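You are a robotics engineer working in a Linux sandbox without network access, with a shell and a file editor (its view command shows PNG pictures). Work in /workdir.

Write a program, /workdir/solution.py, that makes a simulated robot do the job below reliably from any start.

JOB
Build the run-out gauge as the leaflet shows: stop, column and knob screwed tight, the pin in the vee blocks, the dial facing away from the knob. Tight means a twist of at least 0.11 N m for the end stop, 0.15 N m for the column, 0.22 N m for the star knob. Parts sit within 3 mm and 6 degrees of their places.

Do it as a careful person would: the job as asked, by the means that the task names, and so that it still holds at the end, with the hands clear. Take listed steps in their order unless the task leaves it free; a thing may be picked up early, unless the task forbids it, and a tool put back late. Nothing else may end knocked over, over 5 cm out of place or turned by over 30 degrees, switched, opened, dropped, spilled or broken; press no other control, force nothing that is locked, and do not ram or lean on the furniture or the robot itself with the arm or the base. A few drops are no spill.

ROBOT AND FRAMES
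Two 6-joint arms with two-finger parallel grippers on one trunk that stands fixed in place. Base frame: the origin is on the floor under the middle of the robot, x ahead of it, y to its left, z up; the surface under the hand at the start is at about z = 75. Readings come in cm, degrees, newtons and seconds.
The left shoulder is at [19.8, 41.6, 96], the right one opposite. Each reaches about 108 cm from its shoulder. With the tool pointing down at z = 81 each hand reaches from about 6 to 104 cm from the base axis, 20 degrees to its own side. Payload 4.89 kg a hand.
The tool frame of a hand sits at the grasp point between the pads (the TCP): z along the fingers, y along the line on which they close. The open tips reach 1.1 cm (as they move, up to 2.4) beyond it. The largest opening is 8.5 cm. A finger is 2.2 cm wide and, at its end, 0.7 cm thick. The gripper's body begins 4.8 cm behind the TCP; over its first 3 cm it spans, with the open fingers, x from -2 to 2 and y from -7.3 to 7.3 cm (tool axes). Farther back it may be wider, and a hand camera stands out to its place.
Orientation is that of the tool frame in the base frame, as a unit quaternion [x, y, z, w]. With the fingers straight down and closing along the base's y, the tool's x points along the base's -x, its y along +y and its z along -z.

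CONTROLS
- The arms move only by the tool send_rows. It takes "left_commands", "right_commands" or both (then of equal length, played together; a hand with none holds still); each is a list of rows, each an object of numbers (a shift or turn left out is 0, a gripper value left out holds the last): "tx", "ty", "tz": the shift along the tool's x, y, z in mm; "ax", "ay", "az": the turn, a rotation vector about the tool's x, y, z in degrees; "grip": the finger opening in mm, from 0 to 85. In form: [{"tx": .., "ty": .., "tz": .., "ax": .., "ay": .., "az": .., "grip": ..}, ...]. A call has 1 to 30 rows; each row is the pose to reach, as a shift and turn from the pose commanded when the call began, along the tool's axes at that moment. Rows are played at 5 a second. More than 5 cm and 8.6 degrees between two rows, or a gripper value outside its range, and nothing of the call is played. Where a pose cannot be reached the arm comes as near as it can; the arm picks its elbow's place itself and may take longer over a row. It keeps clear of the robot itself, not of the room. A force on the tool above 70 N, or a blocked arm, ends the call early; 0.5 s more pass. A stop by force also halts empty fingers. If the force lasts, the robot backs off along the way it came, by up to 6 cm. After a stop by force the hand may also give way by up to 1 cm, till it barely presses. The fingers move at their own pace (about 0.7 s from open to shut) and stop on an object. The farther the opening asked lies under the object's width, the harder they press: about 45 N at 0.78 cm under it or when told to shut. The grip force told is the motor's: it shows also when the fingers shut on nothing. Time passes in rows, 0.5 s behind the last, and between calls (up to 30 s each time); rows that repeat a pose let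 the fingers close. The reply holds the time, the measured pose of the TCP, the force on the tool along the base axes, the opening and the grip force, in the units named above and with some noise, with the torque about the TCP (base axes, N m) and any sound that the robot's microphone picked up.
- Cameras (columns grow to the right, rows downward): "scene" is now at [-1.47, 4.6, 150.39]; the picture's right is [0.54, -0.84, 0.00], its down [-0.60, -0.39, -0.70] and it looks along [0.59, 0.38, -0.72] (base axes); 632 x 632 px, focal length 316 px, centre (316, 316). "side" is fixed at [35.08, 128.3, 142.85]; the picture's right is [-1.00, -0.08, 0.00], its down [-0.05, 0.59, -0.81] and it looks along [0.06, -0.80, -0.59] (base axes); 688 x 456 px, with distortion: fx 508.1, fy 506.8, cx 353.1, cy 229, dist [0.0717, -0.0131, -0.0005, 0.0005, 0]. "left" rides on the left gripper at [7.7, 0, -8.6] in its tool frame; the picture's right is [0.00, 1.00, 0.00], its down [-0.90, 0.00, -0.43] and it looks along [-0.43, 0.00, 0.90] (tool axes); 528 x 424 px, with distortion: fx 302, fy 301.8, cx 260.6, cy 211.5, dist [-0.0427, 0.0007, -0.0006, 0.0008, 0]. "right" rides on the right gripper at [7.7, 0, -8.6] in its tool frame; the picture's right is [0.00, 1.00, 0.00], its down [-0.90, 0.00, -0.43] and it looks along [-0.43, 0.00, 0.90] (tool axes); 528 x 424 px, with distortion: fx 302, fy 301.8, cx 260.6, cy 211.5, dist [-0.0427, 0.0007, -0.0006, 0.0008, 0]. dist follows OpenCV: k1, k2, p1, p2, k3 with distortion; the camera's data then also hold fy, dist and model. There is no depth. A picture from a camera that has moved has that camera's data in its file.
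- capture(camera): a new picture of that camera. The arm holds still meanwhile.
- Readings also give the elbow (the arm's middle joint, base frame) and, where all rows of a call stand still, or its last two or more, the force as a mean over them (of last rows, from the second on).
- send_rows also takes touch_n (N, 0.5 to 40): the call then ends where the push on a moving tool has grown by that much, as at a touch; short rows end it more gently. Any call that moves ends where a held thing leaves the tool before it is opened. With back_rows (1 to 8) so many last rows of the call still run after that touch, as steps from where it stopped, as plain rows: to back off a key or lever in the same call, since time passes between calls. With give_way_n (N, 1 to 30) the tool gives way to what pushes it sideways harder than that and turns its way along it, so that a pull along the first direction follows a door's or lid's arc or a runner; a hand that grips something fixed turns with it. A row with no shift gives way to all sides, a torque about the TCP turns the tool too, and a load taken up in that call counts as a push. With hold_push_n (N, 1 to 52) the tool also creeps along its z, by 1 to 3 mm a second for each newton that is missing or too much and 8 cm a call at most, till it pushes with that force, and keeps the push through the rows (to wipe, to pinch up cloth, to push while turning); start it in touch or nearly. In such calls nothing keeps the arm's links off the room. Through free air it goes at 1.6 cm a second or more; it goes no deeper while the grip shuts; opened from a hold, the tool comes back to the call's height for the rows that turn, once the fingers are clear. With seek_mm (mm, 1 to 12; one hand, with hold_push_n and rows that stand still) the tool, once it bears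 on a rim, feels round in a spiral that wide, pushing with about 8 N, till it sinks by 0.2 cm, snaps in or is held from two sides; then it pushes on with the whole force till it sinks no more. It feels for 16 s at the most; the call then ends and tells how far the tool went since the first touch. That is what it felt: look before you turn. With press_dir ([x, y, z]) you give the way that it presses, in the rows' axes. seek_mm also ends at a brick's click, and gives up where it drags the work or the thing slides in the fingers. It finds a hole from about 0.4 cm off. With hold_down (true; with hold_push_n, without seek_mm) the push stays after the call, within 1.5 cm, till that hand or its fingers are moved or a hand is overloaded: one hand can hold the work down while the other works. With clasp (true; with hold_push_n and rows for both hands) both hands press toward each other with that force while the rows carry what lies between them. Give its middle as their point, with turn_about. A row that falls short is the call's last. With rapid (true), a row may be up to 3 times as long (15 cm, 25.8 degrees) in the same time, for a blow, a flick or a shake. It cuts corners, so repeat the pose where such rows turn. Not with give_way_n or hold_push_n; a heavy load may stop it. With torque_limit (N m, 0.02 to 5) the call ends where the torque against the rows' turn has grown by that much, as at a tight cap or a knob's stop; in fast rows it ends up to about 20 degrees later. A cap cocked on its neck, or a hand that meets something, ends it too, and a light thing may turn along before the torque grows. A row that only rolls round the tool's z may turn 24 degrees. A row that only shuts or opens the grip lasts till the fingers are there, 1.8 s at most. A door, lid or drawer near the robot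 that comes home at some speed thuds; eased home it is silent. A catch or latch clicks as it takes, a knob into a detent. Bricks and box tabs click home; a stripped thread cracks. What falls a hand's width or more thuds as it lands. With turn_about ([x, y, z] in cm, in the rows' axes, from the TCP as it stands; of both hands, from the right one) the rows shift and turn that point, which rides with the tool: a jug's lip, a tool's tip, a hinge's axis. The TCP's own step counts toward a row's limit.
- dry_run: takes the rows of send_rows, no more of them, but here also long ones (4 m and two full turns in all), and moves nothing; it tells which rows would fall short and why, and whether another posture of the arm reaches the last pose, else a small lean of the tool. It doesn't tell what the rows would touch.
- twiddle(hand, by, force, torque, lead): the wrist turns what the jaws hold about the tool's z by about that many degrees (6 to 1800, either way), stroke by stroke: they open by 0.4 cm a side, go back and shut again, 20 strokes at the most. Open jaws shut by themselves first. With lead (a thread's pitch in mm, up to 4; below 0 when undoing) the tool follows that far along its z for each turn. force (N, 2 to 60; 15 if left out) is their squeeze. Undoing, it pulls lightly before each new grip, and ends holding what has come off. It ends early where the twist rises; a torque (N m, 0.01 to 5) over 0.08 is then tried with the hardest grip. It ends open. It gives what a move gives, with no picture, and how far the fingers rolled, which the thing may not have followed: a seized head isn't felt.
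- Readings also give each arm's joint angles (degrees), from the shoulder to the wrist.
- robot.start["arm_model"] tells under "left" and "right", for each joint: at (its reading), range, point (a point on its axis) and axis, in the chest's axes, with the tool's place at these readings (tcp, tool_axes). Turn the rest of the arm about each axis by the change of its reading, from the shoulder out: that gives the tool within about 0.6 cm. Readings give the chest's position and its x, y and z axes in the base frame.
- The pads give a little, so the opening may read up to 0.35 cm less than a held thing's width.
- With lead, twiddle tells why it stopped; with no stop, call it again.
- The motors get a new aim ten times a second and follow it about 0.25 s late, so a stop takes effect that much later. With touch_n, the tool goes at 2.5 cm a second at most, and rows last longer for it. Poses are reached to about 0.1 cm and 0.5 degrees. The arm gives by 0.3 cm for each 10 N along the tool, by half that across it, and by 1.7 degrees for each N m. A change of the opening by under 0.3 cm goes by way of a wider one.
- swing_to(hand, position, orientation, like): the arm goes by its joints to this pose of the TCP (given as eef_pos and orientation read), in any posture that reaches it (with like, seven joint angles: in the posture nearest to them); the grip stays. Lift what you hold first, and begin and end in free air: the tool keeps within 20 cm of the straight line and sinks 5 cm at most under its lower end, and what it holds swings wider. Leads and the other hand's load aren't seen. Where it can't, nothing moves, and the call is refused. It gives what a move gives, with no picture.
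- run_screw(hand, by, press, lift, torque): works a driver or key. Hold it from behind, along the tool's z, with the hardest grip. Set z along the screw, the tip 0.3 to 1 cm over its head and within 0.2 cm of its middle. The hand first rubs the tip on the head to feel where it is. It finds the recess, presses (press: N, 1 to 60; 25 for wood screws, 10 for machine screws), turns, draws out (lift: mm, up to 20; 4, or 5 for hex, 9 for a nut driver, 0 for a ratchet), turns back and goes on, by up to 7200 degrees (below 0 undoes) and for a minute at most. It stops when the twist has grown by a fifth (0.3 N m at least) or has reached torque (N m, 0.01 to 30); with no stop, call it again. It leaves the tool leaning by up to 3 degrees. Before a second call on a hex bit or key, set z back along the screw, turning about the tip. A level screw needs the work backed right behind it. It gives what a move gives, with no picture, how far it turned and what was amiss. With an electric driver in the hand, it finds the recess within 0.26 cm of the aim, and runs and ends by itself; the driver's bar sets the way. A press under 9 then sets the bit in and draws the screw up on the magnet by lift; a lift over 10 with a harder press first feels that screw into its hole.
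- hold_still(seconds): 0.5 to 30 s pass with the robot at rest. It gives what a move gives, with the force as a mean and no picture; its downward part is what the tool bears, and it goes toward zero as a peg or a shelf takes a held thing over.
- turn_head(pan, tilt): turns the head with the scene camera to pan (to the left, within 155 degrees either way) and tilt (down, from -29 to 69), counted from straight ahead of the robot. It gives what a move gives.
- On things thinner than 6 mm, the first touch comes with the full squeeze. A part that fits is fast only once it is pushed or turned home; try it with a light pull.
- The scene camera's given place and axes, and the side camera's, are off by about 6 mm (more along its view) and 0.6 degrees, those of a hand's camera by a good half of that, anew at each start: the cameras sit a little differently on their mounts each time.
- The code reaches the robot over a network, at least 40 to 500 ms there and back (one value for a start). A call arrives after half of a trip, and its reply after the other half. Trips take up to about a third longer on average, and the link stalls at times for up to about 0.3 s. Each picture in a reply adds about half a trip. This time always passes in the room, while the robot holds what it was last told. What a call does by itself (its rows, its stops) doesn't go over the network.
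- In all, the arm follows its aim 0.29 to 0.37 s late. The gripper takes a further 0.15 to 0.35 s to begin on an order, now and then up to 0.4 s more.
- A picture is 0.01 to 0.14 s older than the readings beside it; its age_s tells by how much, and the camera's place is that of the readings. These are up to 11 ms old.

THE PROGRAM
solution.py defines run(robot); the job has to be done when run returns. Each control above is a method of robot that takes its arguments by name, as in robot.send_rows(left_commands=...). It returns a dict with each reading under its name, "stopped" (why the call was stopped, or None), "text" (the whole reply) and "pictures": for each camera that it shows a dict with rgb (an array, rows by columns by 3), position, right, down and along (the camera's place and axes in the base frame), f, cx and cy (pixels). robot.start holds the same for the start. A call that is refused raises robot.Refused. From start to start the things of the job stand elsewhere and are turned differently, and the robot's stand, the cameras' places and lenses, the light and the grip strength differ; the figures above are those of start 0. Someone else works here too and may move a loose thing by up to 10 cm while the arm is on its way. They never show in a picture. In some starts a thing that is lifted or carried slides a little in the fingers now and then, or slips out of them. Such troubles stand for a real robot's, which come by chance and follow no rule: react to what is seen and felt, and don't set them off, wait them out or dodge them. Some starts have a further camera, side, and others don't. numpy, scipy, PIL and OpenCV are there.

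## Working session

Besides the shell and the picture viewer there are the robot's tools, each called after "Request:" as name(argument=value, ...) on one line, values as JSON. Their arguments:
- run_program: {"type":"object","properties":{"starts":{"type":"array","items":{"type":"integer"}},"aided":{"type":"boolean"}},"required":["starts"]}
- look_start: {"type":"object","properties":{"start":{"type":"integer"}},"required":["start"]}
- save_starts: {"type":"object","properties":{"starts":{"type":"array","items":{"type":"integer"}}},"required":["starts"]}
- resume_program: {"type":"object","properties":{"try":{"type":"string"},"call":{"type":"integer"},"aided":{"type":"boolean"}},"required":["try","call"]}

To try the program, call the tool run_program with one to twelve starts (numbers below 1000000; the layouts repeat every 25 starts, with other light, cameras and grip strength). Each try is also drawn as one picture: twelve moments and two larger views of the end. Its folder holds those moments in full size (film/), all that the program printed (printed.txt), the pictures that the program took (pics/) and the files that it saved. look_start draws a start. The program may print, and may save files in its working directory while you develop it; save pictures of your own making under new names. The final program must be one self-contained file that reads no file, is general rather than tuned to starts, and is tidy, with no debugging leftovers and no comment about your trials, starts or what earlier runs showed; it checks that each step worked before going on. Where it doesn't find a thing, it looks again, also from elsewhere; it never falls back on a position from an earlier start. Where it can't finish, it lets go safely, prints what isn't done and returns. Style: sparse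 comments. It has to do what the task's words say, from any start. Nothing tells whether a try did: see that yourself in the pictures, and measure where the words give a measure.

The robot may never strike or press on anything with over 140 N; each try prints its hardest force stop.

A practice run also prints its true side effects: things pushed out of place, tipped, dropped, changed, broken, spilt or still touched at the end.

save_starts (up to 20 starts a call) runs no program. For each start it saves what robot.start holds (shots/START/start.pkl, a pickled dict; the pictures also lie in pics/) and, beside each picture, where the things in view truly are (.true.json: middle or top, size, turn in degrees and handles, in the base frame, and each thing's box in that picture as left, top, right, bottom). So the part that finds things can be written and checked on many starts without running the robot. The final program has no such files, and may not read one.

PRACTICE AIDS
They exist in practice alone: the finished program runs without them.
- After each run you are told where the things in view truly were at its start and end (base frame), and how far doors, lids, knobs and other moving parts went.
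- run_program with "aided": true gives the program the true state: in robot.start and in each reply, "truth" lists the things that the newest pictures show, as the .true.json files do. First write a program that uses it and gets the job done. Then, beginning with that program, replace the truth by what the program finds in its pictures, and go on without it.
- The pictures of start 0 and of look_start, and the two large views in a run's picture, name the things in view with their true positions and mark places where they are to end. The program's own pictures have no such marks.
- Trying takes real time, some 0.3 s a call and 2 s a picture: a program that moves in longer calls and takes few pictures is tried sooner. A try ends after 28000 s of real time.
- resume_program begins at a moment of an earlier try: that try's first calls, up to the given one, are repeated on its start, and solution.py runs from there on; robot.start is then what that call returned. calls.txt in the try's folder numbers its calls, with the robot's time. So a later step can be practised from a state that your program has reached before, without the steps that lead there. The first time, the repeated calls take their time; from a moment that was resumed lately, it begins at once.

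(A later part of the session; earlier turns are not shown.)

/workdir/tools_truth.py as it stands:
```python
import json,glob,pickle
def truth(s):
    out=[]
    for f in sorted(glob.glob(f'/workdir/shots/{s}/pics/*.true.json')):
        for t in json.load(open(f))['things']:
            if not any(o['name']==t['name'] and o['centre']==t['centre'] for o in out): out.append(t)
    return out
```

```bash
cd /workdir && sed -n 281,540p src/p7*.py; cat dev/debug.py dev/lib.py dev/ed.py
```

```text
        if hand.line(backed(plan.pick, .5), .5, touch_n=8):
            hand.line(stand_off(part, plan.pick))
            raise Trouble('the fingers met something')
        hand.settle(plan.pick, .06)

    def take(self, part, plan):
        hand = plan.hand
        self.reach(part, plan)
        hand.set_opening(0)
        if not hand.holds(plan.grip):
            hand.set_opening(plan.grip.opening + .6)
            hand.line(stand_off(part, plan.pick))
            raise Trouble('the grasp failed')
        grasp = inv(hand.pose) @ part.pose
        hand.part, hand.grip, hand.grasp = part, plan.grip, shifted(grasp, -apply(grasp, plan.grip.point) * Y)

    def pick(self, part):
        plan, to_seat = self.approach(part, self.choose)
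        self.take(part, plan)
        cloud, start = self.cloud(part), plan.hand.pose
        lifts = [raised(start, h) for h in np.arange(2, 9, .5) if in_range(joints(plan.hand.side, raised(start, h)))]
        clear = [T for T in lifts if part.shape.gap_to(apply(inv(T @ plan.hand.grasp), cloud)) > 1.5]
        stopped = plan.hand.line(clear[0] if clear else lifts[-1], .6)
        if stopped:
            raise Trouble(stopped)
        return plan, to_seat

    def check_load(self, hand, view):
        """Measures how the part sits in the fingers now: it may have sagged, and the round dial may have rolled."""
        part, tool = hand.part, view.tool
        if not hand.holds(hand.grip):
            raise Trouble('it is no longer held right')
        sights, point, down = self.sights([view], part), hand.grip.point, -tool[2, :3]

        def score(grasp):
            return rate(sights, part.shape, part.tint, tool @ grasp)[0]

        def fitted(start):
            def slid(x):
                return about(apply(start, point), nudge([x[0], 0, x[1], 0, x[2], 0])) @ start

            return slid(fit(lambda x: [(*sights[0], part.shape, tool @ slid(x))], [.04, .1, 1], (5, 3, 2, 2)))

        def adopt(grasps, gain):
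            best = max(grasps, key=lambda G: score(G) - .05 * distance(G, hand.grasp))
            if score(best) > score(hand.grasp) + gain:
                hand.grasp = best

        if part.shape is DIAL and hand.grip.width > 4:
            adopt([hand.grasp @ about(point, spin(a)) for a in range(360)], .03)
        slips = [sag * down for sag in (0, .3, .6, 1)] + [aside * np.cross(down, Y) for aside in (-.5, -.25, .25, .5)]
        adopt([fitted(shifted(hand.grasp, slip * [1, 0, 1])) for slip in slips], .12)

    def check_base(self, hand, view):
        """Whether the base is still where it was; if not, it is found anew."""
        sights = self.sights([view], self.base)
        if exposure(sights, BASE, self.base.pose) < .3:
            return True
        pose = refine(sights, BASE, self.base.pose, sigma=(.3, .3, 2))
        score, new_score = (rate(sights, BASE, 'green', T, least_seen=.05)[0] for T in (self.base.pose, pose))
        if new_score > score + .08:
            self.move_base(pose)
        if max(score, new_score) > SEEN:
            return True
        centre = self.base.pose[:3, 3]
        views = [self.look_at(hand, centre, 32, yaw=heading(centre - hand.root) + turn, lean=14, of=self.base)
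                 for turn in (35, -35)]
        views = [view for view in views if view]
        sights = [(view, view.depths([self.leaflet, self.holder])) for view in views]
        score, pose = best_of(search(sights, BASE, 'green', self.base.headings(np.eye(4)), disc(centre, 12, .5), .5, 4))
        if score < SEEN:
            raise Trouble('the base was not found again')
        self.move_base(pose)
        return False

    def check_mate(self, mate, view):
        """Measures the part that is to take the held one, since the arm can swivel."""
        sights = self.sights([view], mate)
        poses = refine(sights, mate.shape, mate.pose, sigma=(.05, .05, 1)), sharpen(sights, mate.shape, mate.tint, mate.pose, .6, 0)
        near, far = (rate(sights, mate.shape, mate.tint, T, least_seen=.15)[0] for T in poses)
        mate.pose = poses[1] if far > max(near + .1, LIKELY) else poses[0]

    def insert(self, hand, turn):
        """Takes the held part over its place, checks what may have shifted and lowers it in."""
        part = hand.part
        rest, allowed = (part.thread.start, .3) if part.thread else (0, .45)

        def goal():
            return raised(self.seat_of(part) @ turn @ inv(hand.grasp), rest)

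        for _ in range(3):
            self.go(hand, raised(goal(), part.entry - rest + 2.3))
            view = self.look(hand)
            self.check_load(hand, view)
            if not self.check_base(hand, view):
                continue
            if part.mate:
                self.check_mate(part.mate[0], view)
            hand.settle(raised(goal(), part.entry - rest + .4))
            short = self.feel_in(hand, goal()[2, 3], .2 if part.thread else allowed)
            if -.45 < short < allowed:
                return
            stopped = hand.line(raised(hand.pose, part.entry - rest - short + 1), .4)
            if stopped:
                raise Trouble(stopped)
        raise Trouble('it would not go in')

    def feel_in(self, hand, height, near):
        """Lowers the held part, feeling for the way in where it catches. Returns how far the tool stays over the height."""
        part, push = hand.part, dict(hold_push_n=8, press_dir=(-hand.pose[2, :3]).tolist())
        for _ in range(4):
            self.lower(hand, height - 1.3)
            # Feeling round inside the arm would swivel it, so a plain push comes first there.
            if part.mate and hand.pose[2, 3] - height > near:
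                hand.send([{}] * 12, **push)
            before = hand.pose[2, 3] - height
            if before < near:
                return before
            hand.send([{}] * 3, seek_mm=2 if part.mate and before < part.entry - .6 else 4, **push)
            short = hand.pose[2, 3] - height
            if short < .2 or short > before - .15:
                break
        return short

    def lower(self, hand, height):
        """Goes straight down till something bears, or to this height."""
        hand.line(raised(hand.pose, min(height - hand.pose[2, 3], 0)), .13, touch_n=3.5)
        if not hand.holds(hand.grip):
            raise Trouble('it is no longer held right')

    def set_down(self, hand, target):
        self.go(hand, raised(target @ inv(hand.grasp), 2))
        self.check_load(hand, self.look(hand))
        hand.settle(raised(target @ inv(hand.grasp), .6), .1)
        self.lower(hand, (target @ inv(hand.grasp))[2, 3] - 1.3)
        self.release(hand, target)

    def release(self, hand, target):
        """Opens the fingers, backs off and looks whether the part has stayed."""
        part = hand.part
        part.pose = shifted(target, (hand.pose @ hand.grasp - target)[:3, 3] * [1, 1, 0])
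        hand.set_opening(hand.grip.width + SLACKEN)
        hand.part = None
        self.withdraw(hand, part)

    def withdraw(self, hand, part):
        hand.follow(straight(hand.pose, backed(hand.pose, 2), .5) + straight(backed(hand.pose, 2), stand_off(part, hand.pose), 1.5))
        views = [self.look(hand)]
        if not (self.confirm(part, views) is not None if self.on_seat(part) else self.recognise(part, views, .5)):
            part.last_seen = part.pose[:3, 3]
            raise Trouble('it did not stay where it was put')

    def finish(self, part):
        if part.thread:
            self.screw(part)
        if part.shape is DIAL:
            self.face_dial(part)

    def on_axis(self, hand, part):
        return (angle_between(hand.pose[:3, 2], -Z) < 1.5
                and level_gap(hand.pose[:3, 3], self.seat_of(part)[:3, 3]) < .15)

    def screw(self, part):
        """Turns a part down till the wrist feels the twist. A weak grip slips first, so the last goes ask less."""
        hand = next((hand for hand in self.hands if hand.part is part), None) or self.grip_from_above(part)
        thread, seat = part.thread, self.seat_of(part)
        hand.part, part.pose = None, raised(seat, thread.start / 2)
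        goes = int(thread.start * 10 / thread.lead / 2.9) + 1
        for torque in [thread.aim] * goes + [1.25 * thread.needed] * 2:
            stopped = self.rig.call('twiddle', hand=hand.side, by=1800, lead=thread.lead, torque=torque)['stopped']
            if stopped:
                break
        tight = 'rose to the torque' in (stopped or '')
        part.pose = seat if tight else part.pose
        hand.set_opening(hand.grip.opening)
        self.withdraw(hand, part)
        if not tight:
            raise Trouble(stopped or 'it did not get tight')

    def grip_from_above(self, part):
        def upright(part):
            part.pose = shifted(part.pose, (self.seat_of(part) - part.pose)[:3, 3] * [1, 1, 0])
            return self.plan_stroke(part, part.grips[:1], lambda pick: [(0, [np.eye(4)])] if pick[2, 2] < -.99 else [])

        plan = self.approach(part, upright)[0]
        self.take(part, plan)
        return plan.hand

    def ease_out(self, part):
        """Drags a part that lies too far off or hemmed in into the open."""
        plan, moves = self.approach(part, self.plan_drag)
        hand = plan.hand
        self.reach(part, plan)
        hand.set_opening(0)
        hand.line(moves[-1] @ hand.pose, .4, touch_n=10)
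        hand.set_opening(plan.grip.opening + 1)
        hand.line(stand_off(part, hand.pose))
        part.pose, part.last_seen = plan.target, plan.target[:3, 3]

    def dial_error(self, dial):
        """The turn and the shift that would put the dial right, and how large they are against what is let pass."""
        seat = self.base.pose @ dial.seat
        turn = wrap(heading(seat[:3, 2]) - heading(dial.pose[:3, 2]))
        shift = (apply(seat, DIAL.centre) - apply(dial.pose, DIAL.centre)) * [1, 1, 0]
        return turn, shift, max(abs(turn) / 2.5, norm(shift) / .14)

    def face_dial(self, dial):
        """Turns the dial in its bush, held by its face and back, till it faces away from the knob over the pin."""
        def strokes(_):
            (turn, shift, _), stem = self.dial_error(dial), apply(dial.pose, DIAL.centre)
            return [(2 / share, [shifted(about(stem, spin(k * turn)), k * shift) for k in np.linspace(0, share, 9)])
                    for share in (1, .5, .25)]

        for _ in range(6):
            if self.dial_error(dial)[2] < 1:
                bush = dial.mate[0]
                for part in (bush, bush.mate[0]):
                    part.pose = self.base.pose @ part.seat
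                return
            plan, moves = self.approach(dial, lambda dial: self.plan_stroke(dial, dial.grips[2:], strokes))
            self.take(dial, plan)
            hand = plan.hand
            poses = [move @ hand.pose for move in moves]
            stopped = hand.follow(paced(poses, 1, 4))
            if stopped:
                raise Trouble(stopped)
            hand.settle(shifted(poses[-1], (plan.target - poses[-1] @ hand.grasp)[:3, 3] * [1, 1, 0]), .05)
            self.release(hand, plan.target)
        raise Trouble('it does not face away from the knob')

    def let_go(self):
        """Leaves both hands empty, setting down what they still hold."""
        for hand in self.hands:
            part = hand.part
            if part and hand.gap > .35:
                try:
                    part.pose = hand.pose @ hand.grasp
                    _, target = self.placing(hand, hand.pose, hand.grip, hand.grasp, self.stopovers(part, part.rests), 0, self.cloud(part))
                    if target is not None:
                        self.set_down(hand, target)
                except Trouble as trouble:
                    print(f'Setting down the {part.name}: {trouble}.')
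            if hand.part:
                if hand.gap > .3:
                    hand.line(raised(hand.pose, TABLE - hand.pose[2, 3]), .2, touch_n=4)
                    hand.set_opening(hand.gap + SLACKEN)
                hand.part, part.pose, part.last_seen = None, None, hand.pose[:3, 3]
                hand.line(backed(hand.pose, STAND_OFF))


def run(robot):
    fitter = Fitter(robot)
    for step in (fitter.build, fitter.let_go, fitter.park_both):
        try:
            step()
        except Trouble as trouble:
            print(f'Stopped: {trouble}.')
    left = [part.name for part in fitter.parts if not part.fitted]
    print('Not done: ' + ', '.join(left) if left else 'The gauge is built.')
# ---- development logging
import pickle, time, traceback
np.set_printoptions(suppress=True, precision=2, linewidth=200)
_log = open('log.txt', 'w'); _S = {'n': 0, 'rig': None, 'f': None, 'calls': 0, 'cpu': time.process_time()}
def log(*a):
    t = _S['rig'].now.get('t', 0) if _S['rig'] else 0
    print('%4d %6.0f' % (_S['calls'], t), *a, file=_log, flush=True)
def _p(T):
    return None if T is None else '(%.2f %.2f %.2f y%.1f t%.1f)' % (*T[:3, 3], heading(T[:3, 0]), angle_between(T[:3, 2], Z))
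def _wrap(cls, name, before=None, after=None):
    old = getattr(cls, name)
    def new(self, *a, **k):
        c = before(self, *a, **k) if before else None
        r = old(self, *a, **k)
        if after: after(self, c, r, *a, **k)
        return r
    setattr(cls, name, new)
def _truth(name, near):
    L = [t for t in _S.get('truth', []) if t['name'].endswith(name)]
    if not L or near is None: return ''
    t = min(L, key=lambda t: norm(np.subtract(t['centre'], near)))
    return 'TRUE c%s z%s y%.0f t%.0f d%s' % (t['centre'], t['foot_top_z'], t['yaw'], t['tilt'], near - t['centre'])
def _call(self, c, r, control, **k):
    _S['rig'] = self; _S['calls'] += 1
    if control == 'capture': _S['truth'] = r.get('truth', [])
    opts = {a: (np.round(b, 2).tolist() if a == 'press_dir' else b) for a, b in k.items() if 'commands' not in a}
    if r.get('stopped') or control == 'twiddle' or any(a in k for a in ('touch_n', 'seek_mm', 'torque_limit', 'hold_push_n')):
        s = k.get('hand') or ('left' if 'left_commands' in k else 'right')
        log('   ', control, opts, '|', (r.get('stopped') or '').split('; the comm')[0].replace('the force on the tool changed by as much as was asked', 'TOUCH').replace(' hand)', ')').replace('stopped in ', ''), '| pos', r[s + '_eef_pos'], 'F', r[s + '_ft_force'], 'M', r[s + '_moment'], 'gap', r[s + '_finger_gap'])
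        if control == 'twiddle' or 'seek_mm' in k: log('      TEXT', ' '.join(l for l in r['text'].split('\n') if not l.startswith(('left_', 'right_', 'chest', 'head', 't:', 'truth', 'stopped', 'left joints', 'right joints')))[:300])
    elif 'sound' in r.get('text', '').lower() or 'thud' in r.get('text', '').lower():
        log('    SOUND', [l for l in r['text'].split('\n') if 'ound' in l or 'thud' in l][:2])
_wrap(Rig, 'call', None, _call)
_wrap(View, '__init__', lambda s, picture, tool=None, gap=None, *a: _S.update(picture=picture, gap=gap))
def _look(self, c, v, hand):
    _S['n'] += 1; v.n = _S['n']
    pic = dict(_S['picture']); pic['rgb'] = cv2.imencode('.png', pic['rgb'])[1]
    pickle.dump((pic, v.tool, _S['gap'], hand.mount, [(t.name, t.pose, getattr(t, 'fitted', 0)) for t in [self.base, self.holder, self.leaflet] + self.parts],
                 _S.get('truth'), v.table, hand.side, hand.part and hand.part.name, self.edges), open('v%03d.pkl' % v.n, 'wb'))
    log('  view', v.n, hand.side, _p(v.tool))
_wrap(Bench, 'look', None, _look)
def _near(self, c, r, thing, views, radius):
    sc, T = r
    log('  nearby', thing.name, 'r', radius, 'score %.2f %.2f' % (sc, 0 if T is None else rate(self.sights(views, thing), thing.shape, thing.tint, T, least_seen=.15)[0]), _p(c), '->', _p(T), _truth(thing.name, None if T is None else apply(T, thing.shape.centre)))
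_wrap(Finder, 'nearby', lambda s, t, *a: t.pose, _near)
_wrap(Finder, 'sweep', None, lambda s, c, r, thing, views, *a: log('  sweep', thing.name, [getattr(v, 'n', 0) for v in views], ['%.2f %s' % (a, _p(b)) for a, b in sorted(r, key=lambda f: -f[0])[:3]]))
_wrap(Finder, 'over_seat', None, lambda s, c, r, thing, views: log('  over_seat', thing.name, '%.2f' % r[0], _p(r[1])))
_wrap(Finder, 'inspect', None, lambda s, c, r, thing, point, rests: log('  inspect', thing.name, point, bool(r), _p(thing.pose)))
_wrap(Fitter, 'check_base', None, lambda s, c, r, hand, view: log('  base score %.2f' % rate(s.sights([view], s.base), BASE, 'green', s.base.pose, least_seen=.05)[0], 'exposure %.2f' % exposure(s.sights([view], s.base), BASE, s.base.pose), r))
_wrap(Finder, 'calibrate', None, lambda s, c, r, hand, *a: log('CAL', hand.side, len(r), hand.mount[:3, 3], rotvec(hand.mount[:3, :3]), _p(s.base.pose)))
_wrap(Finder, 'survey', None, lambda s, c, r: [log('FOUND', t.name, _p(t.pose)) for t in [s.base, s.holder, s.leaflet] + s.parts])
_wrap(Finder, 'move_base', lambda s, T: log('  base', _p(s.base.pose), '->', _p(T)))
_wrap(Fitter, 'fit_part', lambda s, p: log('==== PART', p.name, _p(p.pose), 'seat', _p(s.seat_of(p)), 'cpu %.0f' % (time.process_time() - _S['cpu'])))
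def _choose(s, c, r, part):
    pl = r[0]
    log('  plan', pl.hand.side, 'grip', [g is pl.grip for g in part.grips + [part.foot]].index(True), 'tilt %.0f' % angle_between(pl.pick[:3, 2], -Z), _p(pl.pick), 'seat' if r[1] else 'STOPOVER', _p(pl.target))
_wrap(Planner, 'choose', None, _choose)
_wrap(Fitter, 'take', None, lambda s, c, r, part, plan: log('  took', part.name, 'gap %.2f' % plan.hand.gap, 'F', plan.hand.reading('ft_force'), 'grip', plan.hand.reading('gripper_force')))
def _load(s, c, r, hand, view, *a):
    d = inv(c) @ hand.grasp
    log('  load', apply(hand.grasp, hand.grip.point) - apply(c, hand.grip.point), 'turn %.1f' % turn_between(c, hand.grasp), 'gap %.2f' % hand.gap,
        'score %.2f' % rate(s.sights([view], hand.part), hand.part.shape, hand.part.tint, view.tool @ hand.grasp)[0],
        _truth(hand.part.name, apply(view.tool @ hand.grasp, hand.part.shape.centre)))
_wrap(Fitter, 'check_load', lambda s, h, *a: h.grasp, _load)
_wrap(Fitter, 'lower', None, lambda s, c, r, hand, h: log('  lowered', _p(hand.pose @ hand.grasp), 'short %.2f' % (hand.pose[2, 3] - h - 1.3)))
_wrap(Fitter, 'feel_in', None, lambda s, c, r, *a: log('  felt %.2f' % r))
_wrap(Fitter, 'check_mate', lambda s, m, v: m.pose, lambda s, c, r, m, v: log('  mate', _p(c), '->', _p(m.pose), _truth(m.name, apply(m.pose, m.shape.centre))))
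_wrap(Fitter, 'insert', None, lambda s, c, r, hand, turn: log('  inserted', _p(hand.pose @ hand.grasp), 'seat', _p(s.seat_of(hand.part))))
def _conf(s, c, r, part, views, *a):
    log('  confirm', part.name, [v.n for v in views], 'score %.2f' % (rate(s.sights(views, part), part.shape, part.tint, part.pose if r is None else r, least_seen=.15)[0]), _p(part.pose), '->', _p(r), _truth(part.name, apply(part.pose if r is None else r, part.shape.centre)))
_wrap(Finder, 'confirm', None, _conf)
_wrap(Planner, 'plan_stroke', None, lambda s, c, r, part, *a: log('  stroke', r[0].hand.side, 'tilt %.0f' % angle_between(r[0].pick[:3, 2], -Z), _p(r[0].pick), '->', _p(r[0].target)))
_wrap(Fitter, 'review', lambda s: log('==== REVIEW'), lambda s, c, r: log('  review', r, s.dial_error(s.parts[-1]) if s.parts[-1].pose is not None else ''))
_print = print
def print(*a, **k):
    if 'file' in k or 'ot done' in a[0] or 'is built' in a[0]: _print(*a, **k)
    if 'file' not in k: log('>>>', *a)
_run = run
def run(robot):
    try: _run(robot)
    except Exception:
        log(traceback.format_exc()); _print('EXCEPTION', traceback.format_exc()[-200:])
    log('END cpu %.0f' % (time.process_time() - _S['cpu']))
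import glob,pickle,time,sys,json
sys.path[:0]=['/workdir','/workdir/dev']
for _p in sorted(glob.glob('/workdir/src/p*.py')): exec(compile(open(_p).read(),_p,'exec'))
from tools_truth import truth
from vw import sheet
np.set_printoptions(suppress=True,precision=2,linewidth=160)
def lv(f,mount=np.eye(4)):
    d=pickle.load(open(f,'rb'))
    if d[0]['rgb'].ndim<3: d[0]['rgb']=cv2.imdecode(d[0]['rgb'],1)
    v=View(*d[:3],d[3] if len(d)>3 else mount)
    if len(d)>4: v.things,v.truth,v.table,v.side,v.held,v.edges=d[4:10]
    return v
def bench_at(v):
    class R: start={}
    f=Fitter(R); f.edges=v.edges
    for t,(n,P,fit_) in zip([f.base,f.holder,f.leaflet]+f.parts,v.things): t.pose=P; t.fitted=fit_
    return f
def overlay(v,items,scale=2,crop=None,flip=True):
    im=cv2.resize(v.rgb.astype(np.uint8),None,fx=scale,fy=scale,interpolation=cv2.INTER_CUBIC); D=v.depths([]); A=[]
    for shape,T in items:
        i,uv,n=v.outline(shape,T,D); A.append(uv)
        for p in (uv+.5)*scale-.5: cv2.circle(im,(int(round(p[0])),int(round(p[1]))),1 if scale>3 else 0,(255,0,255),-1)
    if crop and len(np.vstack(A)):
        A=np.vstack(A); lo=np.maximum((A.min(0)-crop)*scale,0).astype(int); hi=((A.max(0)+crop)*scale).astype(int); im=im[lo[1]:hi[1],lo[0]:hi[0]]
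    return np.ascontiguousarray(im[::-1,::-1]) if flip and v.tool is not None else im
def tpose(t):
    T=slide(*t['centre'][:2],t['yaw'],t['foot_top_z'][0])
    if t['name']=='dial indicator': T=T@frame([0,1.65,0])
    if t['name']=='setting pin': T=T@frame([0,0,.6],rot(X,90))
    return T
def yaw(T): return heading(T[:3,0])
def sub(path, old, new):
    s=open(path).read(); assert s.count(old)==1,(path,old,s.count(old)); open(path,'w').write(s.replace(old,new))
def between(path,a,b,new):
    s=open(path).read(); i=s.index(a); j=s.index(b,i) if b else len(s); open(path,'w').write(s[:i]+new+s[j:])
G,K,V,P,H,B,F,T=['/workdir/src/'+n+'.py' for n in 'p0_geometry p1_kinematics p2_vision p3_parts p4_hand p5_bench p6_finder p7_fitter'.split()]
```

```bash
cd /workdir && sed -n '/==== PART dial/,$p' runs/017_start2/log.txt | cut -c1-260 | head -90
```

```text
 563   1627 ==== PART dial indicator (63.15 -2.15 75.00 y-89.1 t0.0) seat (78.81 6.83 87.38 y65.2 t90.0) cpu 315
 563   1627   plan right grip 0 tilt 30 (63.46 -2.14 77.59 y-179.1 t150.0) seat (79.87 7.22 87.38 y-24.8 t90.0)
 566   1635   view 115 right (67.03 -2.12 83.84 y-179.0 t150.2)
 566   1635   nearby dial indicator r 1.2 score 0.44 0.44 (63.15 -2.15 75.00 y-89.1 t0.0) -> (62.98 -2.27 75.00 y-90.5 t0.0) TRUE c[61.4, -2.2, 75.8] z[75.0, 76.6] y-90 t90 d[ 1.58 -0.07  0.  ]
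 566   1635   plan right grip 0 tilt 30 (63.29 -2.28 77.59 y179.5 t150.0) seat (79.87 7.22 87.38 y-24.8 t90.0)
 568   1641     send_rows {'touch_n': 8} |  | pos [63.51, -2.24, 77.93] F [-0.9, -1.1, 0.0] M [0.03, 0.0, -0.01] gap 5.83
 570   1645   took dial indicator gap 4.38 F [-0.2 -0.7  0.1] grip 24.8
 574   1653   view 116 right (78.72 4.79 93.69 y-114.8 t119.9)
 574   1653   load [0. 0. 0.] turn 4.0 gap 4.38 score 0.43 TRUE c[79.6, 6.4, 91.7] z[87.1, 96.4] y-25 t4 d[-0.1   0.08  1.76]
 574   1653   base score 0.01 exposure 0.05 True
 574   1653   mate (79.53 6.50 82.98 y-84.8 t0.0) -> (79.55 6.50 82.98 y-84.8 t0.0) TRUE c[79.4, 6.9, 84.7] z[83.3, 86.0] y60 t17 d[ 0.15 -0.4  -0.72]
 579   1662     send_rows {'touch_n': 3.5} | row 9 (right): TOUCH | pos [78.75, 4.77, 90.98] F [0.1, 0.0, -0.1] M [0.05, 0.03, -0.01] gap 4.38
 579   1662   lowered (79.85 7.19 90.76 y-24.7 t90.0) short 3.38
 580   1665     send_rows {'hold_push_n': 8, 'press_dir': [0.87, -0.07, 0.5]} |  | pos [78.6, 4.85, 89.81] F [-4.5, 1.7, 6.7] M [0.24, 0.13, 0.11] gap 4.38
 581   1670     send_rows {'seek_mm': 2, 'hold_push_n': 8, 'press_dir': [0.87, -0.07, 0.5]} | row 3 (right): it sank and bears again, or is held from two sides | pos [78.28, 5.13, 87.7] F [-0.6, -0.2, 1.3] M [0.04, 0.06, 0.03] gap 4.38
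 581   1670       TEXT the right tool went since the first touch: [-0.31, 0.28, -2.11] stops so far: 1, the hardest at 70 N
 581   1670   felt 0.10
 581   1670   inserted (79.45 7.51 87.38 y-26.2 t87.9) seat (78.83 6.84 87.38 y65.2 t90.0)
 585   1675   view 117 right (75.84 -0.34 94.70 y-119.4 t121.9)
 585   1675   confirm dial indicator [117] score 0.59 (79.45 7.51 87.38 y-24.8 t90.0) -> (79.55 7.59 87.38 y-23.9 t90.0) TRUE c[79.3, 7.0, 85.7] z[81.2, 90.3] y-26 t0 d[-0.08 -0.14  1.68]
 585   1675   stroke right tilt 0 (79.11 6.78 89.89 y155.2 t180.0) -> (79.01 7.63 87.38 y20.2 t90.0)
 588   1682   view 118 right (79.03 6.79 96.93 y155.3 t179.9)
 588   1682   confirm dial indicator [118] score 0.01 (79.45 7.51 87.38 y-24.8 t90.0) -> None TRUE c[79.3, 7.0, 85.7] z[81.2, 90.3] y-26 t0 d[-0.19 -0.22  1.68]
 588   1682 >>> With the dial indicator: it is no longer where it was.
 591   1687   view 119 right (79.09 6.49 94.61 y-105.9 t177.4)
 594   1692   view 120 right (78.19 7.60 94.60 y174.1 t177.5)
 594   1692   sweep dial indicator [119, 120] ['0.16 (73.77 14.95 77.50 y-60.3 t0.0)', '0.15 (73.29 15.15 79.10 y-131.4 t180.0)', '0.14 (73.74 14.95 77.50 y45.0 t0.0)']
 594   1692   over_seat dial indicator 0.16 (79.13 5.86 87.98 y143.1 t90.0)
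 594   1692   inspect dial indicator [79.45  7.51 87.38] False (79.45 7.51 87.38 y-24.8 t90.0)
 597   1706   view 121 right (75.46 5.24 96.90 y-145.9 t174.5)
 597   1706   sweep dial indicator [121] ['0.11 (122.48 26.60 75.00 y-161.8 t0.0)']
 600   1718   view 122 right (79.20 7.57 96.78 y-145.9 t174.5)
 600   1718   sweep dial indicator [122] ['0.15 (114.15 40.13 75.00 y-145.8 t0.0)', '0.14 (118.09 38.04 76.60 y55.8 t180.0)', '0.08 (118.54 41.97 76.60 y110.9 t180.0)']
 606   1752   view 123 left (105.32 38.92 90.52 y-170.5 t157.4)
 609   1757   view 124 left (105.55 47.73 88.72 y138.7 t147.6)
 609   1757   sweep dial indicator [123, 124] ['0.13 (112.72 45.46 75.00 y28.5 t0.0)', '0.11 (116.40 39.58 75.00 y-139.5 t0.0)', '0.10 (112.63 45.43 76.60 y-150.5 t180.0)']
 609   1757   inspect dial indicator [114.15  40.13  75.8 ] False (79.45 7.51 87.38 y-24.8 t90.0)
 609   1757   sweep dial indicator [122] ['0.14 (118.09 38.04 76.60 y55.8 t180.0)', '0.12 (112.39 42.19 75.00 y51.6 t0.0)', '0.12 (118.34 41.95 75.00 y-45.7 t0.0)']
 612   1774   view 125 left (72.75 12.92 96.68 y156.4 t174.7)
 612   1774   sweep dial indicator [125] []
 615   1784   view 126 left (77.50 5.71 96.95 y153.4 t174.4)
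 615   1784   sweep dial indicator [126] []
 618   1794   view 127 left (81.23 7.72 94.32 y155.5 t174.4)
 618   1794   sweep dial indicator [127] []
 621   1803   view 128 left (68.95 10.86 96.89 y153.9 t174.4)
 621   1803   sweep dial indicator [128] []
 624   1814   view 129 left (79.24 15.84 94.42 y159.8 t174.3)
 624   1814   sweep dial indicator [129] []
 627   1826   view 130 left (80.05 -0.31 94.73 y150.5 t175.1)
 627   1826   sweep dial indicator [130] ['0.17 (78.70 12.26 79.10 y-107.1 t180.0)']
 630   1836   view 131 left (75.24 11.11 95.18 y-162.3 t177.3)
 633   1840   view 132 left (77.06 15.24 95.14 y117.7 t177.5)
 633   1840   sweep dial indicator [131, 132] ['0.11 (71.47 16.35 77.50 y-48.0 t0.0)']
 633   1840   inspect dial indicator [78.7  12.26 78.3 ] False (79.45 7.51 87.38 y-24.8 t90.0)
 633   1840   sweep dial indicator [130] ['0.14 (82.40 10.79 79.10 y-144.2 t180.0)']
 636   1858   view 133 left (70.90 3.05 94.50 y149.0 t174.6)
 636   1858   sweep dial indicator [133] []
 639   1870   view 134 left (85.28 2.88 94.34 y153.7 t174.4)
 639   1870   sweep dial indicator [134] ['0.11 (82.78 10.78 79.10 y-177.9 t180.0)']
 642   1879   view 135 left (75.82 17.92 94.37 y160.6 t174.3)
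 642   1879   sweep dial indicator [135] []
 645   1892   view 136 left (87.39 6.18 94.40 y156.4 t174.6)
 645   1892   sweep dial indicator [136] []
 648   1902   view 137 left (82.17 -1.91 94.32 y150.4 t174.3)
 648   1902   sweep dial indicator [137] ['0.20 (81.85 10.43 77.50 y58.6 t0.0)', '0.19 (83.84 9.40 79.10 y154.0 t180.0)', '0.15 (82.06 11.79 79.10 y-141.2 t180.0)']
 651   1911   view 138 left (78.34 9.55 95.19 y-162.7 t177.5)
 654   1917   view 139 left (81.92 11.89 90.17 y87.4 t177.6)
 654   1917   sweep dial indicator [138, 139] []
 654   1917   inspect dial indicator [81.85 10.43 78.3 ] False (79.45 7.51 87.38 y-24.8 t90.0)
 654   1917   sweep dial indicator [137] ['0.11 (82.61 13.08 79.10 y-164.7 t180.0)']
 657   1936   view 140 left (64.99 4.62 94.31 y147.3 t174.5)
 657   1936   sweep dial indicator [140] ['0.19 (70.45 15.04 79.10 y-106.6 t180.0)']
 660   1947   view 141 left (69.06 15.16 90.16 y167.5 t177.3)
 663   1951   view 142 left (69.92 15.96 90.23 y117.2 t177.8)
 663   1951   sweep dial indicator [141, 142] ['0.09 (70.87 17.36 79.10 y135.3 t180.0)', '0.08 (66.69 8.76 77.50 y176.3 t0.0)', '0.08 (71.27 17.75 77.50 y79.4 t0.0)']
 663   1951   inspect dial indicator [70.45 15.04 78.3 ] False (79.45 7.51 87.38 y-24.8 t90.0)
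 663   1951   sweep dial indicator [140] []
 666   1971   view 143 left (75.85 4.64 96.89 y-135.4 t174.4)
 666   1971   sweep dial indicator [143] ['0.12 (86.53 14.32 76.60 y71.1 t180.0)', '0.04 (84.91 10.41 79.10 y153.9 t180.0)']
 669   1985   view 144 left (79.84 6.84 96.80 y-132.7 t174.6)
 669   1985   sweep dial indicator [144] ['0.13 (119.02 39.58 76.60 y89.6 t180.0)', '0.08 (119.12 42.25 76.60 y117.5 t180.0)', '0.06 (112.79 43.06 75.00 y37.6 t0.0)']
 672   1996   view 145 left (73.63 8.42 96.96 y-133.2 t174.6)
 672   1996   sweep dial indicator [145] ['0.11 (88.65 10.78 76.60 y54.3 t180.0)', '0.08 (88.67 10.75 75.00 y-126.1 t0.0)', '0.05 (91.75 8.96 76.60 y97.0 t180.0)']
 675   2009   view 146 left (75.32 0.22 96.78 y-138.5 t174.3)
 675   2009   sweep dial indicator [146] ['0.15 (85.22 12.13 77.50 y96.4 t0.0)', '0.10 (85.26 12.09 77.50 y-28.1 t0.0)', '0.07 (87.94 14.35 76.60 y-28.0 t180.0)']
 678   2020   view 147 left (84.19 11.81 90.36 y-160.5 t177.5)
 681   2025   view 148 left (84.80 13.34 90.08 y104.4 t177.6)
 681   2025   sweep dial indicator [147, 148] []
 681   2025   inspect dial indicator [85.22 12.13 78.3 ] False (79.45 7.51 87.38 y-24.8 t90.0)
 681   2025   sweep dial indicator [146] ['0.07 (87.94 14.35 76.60 y-28.0 t180.0)']
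```

```bash
cd /workdir && grep -n "force\|>>>" runs/017_start2/log.txt | cut -c1-260 | head -60; cat dev/t_parts.py; cat dev/show.py; cat dev/sim.py; ls runs/017_start2 | head -20
```

```text
114: 142    440 >>> The end stop is in place.
135: 163    592 >>> The column is in place.
152: 185    631 >>> The guide rod is in place.
169: 206    670 >>> The vee block is in place.
188: 232    718 >>> The vee block is in place.
205: 252    754 >>> The setting pin is in place.
223: 278    805 >>> The thick spacer is in place.
242: 300    848 >>> The thin spacer is in place.
276: 336    919 >>> The gauge arm is in place.
293: 357    958 >>> The washer is in place.
316: 379   1160 >>> The star knob is in place.
323: 389   1180 >>> With the stem bush: the grasp failed.
332: 401   1218     send_rows {} | row 17 (right): the force on the tool passed its limit at 70 N (the readings are from after the stop) | pos [55.6, -79.0, 109.18] F [-3.4, 1.8, 2.1] M [-0.21, -0.37, -0.12] gap 8.52
333: 401   1218 >>> With the stem bush: stopped in row 17 (right hand): the force on the tool passed its limit at 70 N (the readings are from after the stop); the commanded pose is now the measured one.
370: 457   1332 >>> With the stem bush: no grasp could be settled on.
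397: 483   1396 >>> With the stem bush: no grasp could be settled on.
418: 508   1454 >>> With the stem bush: the grasp failed.
458: 563   1627 >>> The stem bush is in place.
482: 588   1682 >>> With the dial indicator: it is no longer where it was.
637: 804   2545 >>> Stopped: the dial indicator could not be found.
638: 806   2565 >>> Not done: dial indicator
exec(open('/workdir/dev/lib.py').read())
import re
for d in sys.argv[1:]:
    d='/workdir/runs/'+d; s=int(d.split('start')[1]); TL=truth(s%25)
    txt=open(d+'/log.txt').read(); n=len(re.findall(r'  view \d+',txt[:txt.index('FOUND')]))
    m=re.findall(r'  view (\d+)',txt[:txt.index('CAL')]); ncal=int(m[-1])
    vs=[lv(d+'/v%03d.pkl'%k) for k in list(range(1,7))+list(range(ncal-7,ncal+1))]
    last=lv(d+'/v%03d.pkl'%(n+1)); f=bench_at(last)
    side=re.search(r'CAL (\w+)',txt)[1]; k=next(int(a) for a in re.findall(r'  view (\d+) '+side,txt) if int(a)>ncal)
    mount=pickle.load(open(d+'/v%03d.pkl'%k,'rb'))[3]
    for v in vs: v.remount(mount)
    for p in f.parts:
        if p.home is None: p.pose=None
    t=time.process_time(); f.find_parts(vs); out=[]
    for p in f.parts:
        if p.pose is None: out.append(p.name+':None'); continue
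        c=[t for t in TL if t['name'].endswith(p.name)]
        if not c: continue
        tt=min(c,key=lambda t:norm(tpose(t)[:2,3]-p.pose[:2,3])); e=norm(tpose(tt)[:2,3]-p.pose[:2,3])
        if e>.25: out.append('%s %.1f'%(p.name,e))
    print(d[-11:],'%.0fs'%(time.process_time()-t),out,flush=True)
# show.py RUN n n n ... [-z] : views with overlays of the believed poses
exec(open('/workdir/dev/lib.py').read())
run_=sys.argv[1]; ns=[int(a) for a in sys.argv[2:] if a[0]!='-']; ims=[]
for n in ns:
    v=lv(glob.glob(f'/workdir/runs/*{run_}/v{n:03d}.pkl')[0]); f=bench_at(v)
    z='-z' in sys.argv; k=3 if z else 1 if len(ns)>4 else 2
    im=overlay(v,[] if '-r' in sys.argv else [(t.shape,t.pose) for t in f.known(f.leaflet)],k,flip=False)
    if z: im=im[90*k:350*k,130*k:390*k]
    im=np.ascontiguousarray(im[::-1,::-1]); cv2.putText(im,str(n),(5,20),0,.7,(255,255,0),2); ims.append(im)
c=min(len(ims),3 if len(ns)>4 else 2)
while len(ims)%c: ims.append(0*ims[0])
cv2.imwrite('/workdir/pics/show.png',np.vstack([np.hstack(ims[i:i+c]) for i in range(0,len(ims),c)])[...,::-1])
# offline stand-in for planning tests
exec(open('/workdir/dev/lib.py').read())
class R: start={}
class FH(Hand):
    pose=None; gap=8.5
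def layout(s):
    TL=truth(s)
    for x in glob.glob(f'runs/*_start{s}/truth.pkl'):
        for t in pickle.load(open(x,'rb')):
            if not any(o['name']==t['name'] and norm(np.subtract(o['centre'],t['centre']))<1 for o in TL): TL.append(t)
    if not any(t['name']=='leaflet' for t in TL) and glob.glob(f'runs/01[5-9]_start{s}/v001.pkl'):
        for x in sorted(glob.glob(f'runs/01[5-9]_start{s}/v0*.pkl'))[:16]:
            for t in pickle.load(open(x,'rb'))[5] or []:
                if not any(o['name']==t['name'] and norm(np.subtract(o['centre'],t['centre']))<1 for o in TL): TL.append(t)
    if not any(t['name']=='leaflet' for t in TL): return None
    f=Fitter(R); f.hands=[FH(f.rig,h) for h in SIDES]; f.out=[]
    for h in f.hands: h.pose=MIRROR[h.side]@PARKED@MIRROR[h.side]; h.parked=True; h.calibrated=True
    for th,n in ((f.base,'gauge base'),(f.holder,'parts holder'),(f.leaflet,'leaflet')): th.pose=[tpose(t) for t in TL if t['name']==n][0]
    L=f.leaflet.pose; f.edges=[(-L[:3,1],-L[:3,1]@L[:3,3]+50),(L[:3,0],L[:3,0]@L[:3,3]+43)]
    for t in TL:
        p=next((p for p in f.parts if p.name==t['name'] and p.pose is None),None)
        if p: p.pose=tpose(t)
        if p and p.shape is PIN: p.pose=p.pose@spin(90)
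    f.patch=Delaunay([t.pose[:2,3] for t in f.known()])
    def trav(h,T,op=None):
        w=f.way(h,T,op)
        if w is None: return False
        for o in f.hands:
            if o is not h and not o.parked:
                P=MIRROR[o.side]@PARKED@MIRROR[o.side]
                if f.way(o,P) is None: f.out.append('NOPARK')
                o.pose=P; o.parked=True
        h.pose=T; h.parked=False
        if op: h.gap=op
        return True
    f.travel=trav; f.look=lambda h:True
    return f
tilt=lambda T:round(angle_between(T[:3,2],-Z))
def bring(f,p,tries=4):
    """returns list of step descriptions, ending with OK or FAIL"""
    out=[]
    for k in range(tries):
        try: plan,seat=f.choose(p)
        except OutOfReach:
            try: pl,mv=f.plan_drag(p)
            except Trouble: return out+['FAIL']
            out.append('drag %s%d'%(pl.hand.side[0],tilt(pl.pick))); p.pose=pl.target; continue
        h=plan.hand; G=inv(plan.pick)@p.pose; tool=plan.target@inv(G)
        if not f.travel(h,stand_off(p,plan.pick),plan.grip.opening): out.append('NOWAY1')
        h.pose=raised(plan.pick,6.5 if p.shape is ROD else 2); h.part,h.grasp,h.gap=p,G,plan.grip.width
        if not f.travel(h,raised(tool,(p.entry if seat else 0)+2.3)): out.append('NOWAY2')
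        h.part=None; p.pose=plan.target; h.pose=stand_off(p,tool)
        gi=[i for i,g in enumerate(p.grips+[p.foot]) if g is plan.grip][0]
        out.append('%s g%d %d>%d'%(h.side[0],gi,tilt(plan.pick),tilt(tool))+('' if seat else ' rest%d'%np.argmin([angle_between(r[2,:3],plan.target[2,:3]) for r in p.rests])))
        if seat: return out+['OK']
    return out+['LOOP']
def from_run(d):
    v=lv(sorted(glob.glob(d+'/v*.pkl'))[17]); return v
calls.txt
film
film.png
log.txt
pics
printed.txt
solution.py
v001.pkl
v002.pkl
v003.pkl
v004.pkl
v005.pkl
v006.pkl
v007.pkl
v008.pkl
v009.pkl
v010.pkl
v011.pkl
v012.pkl
v013.pkl
```

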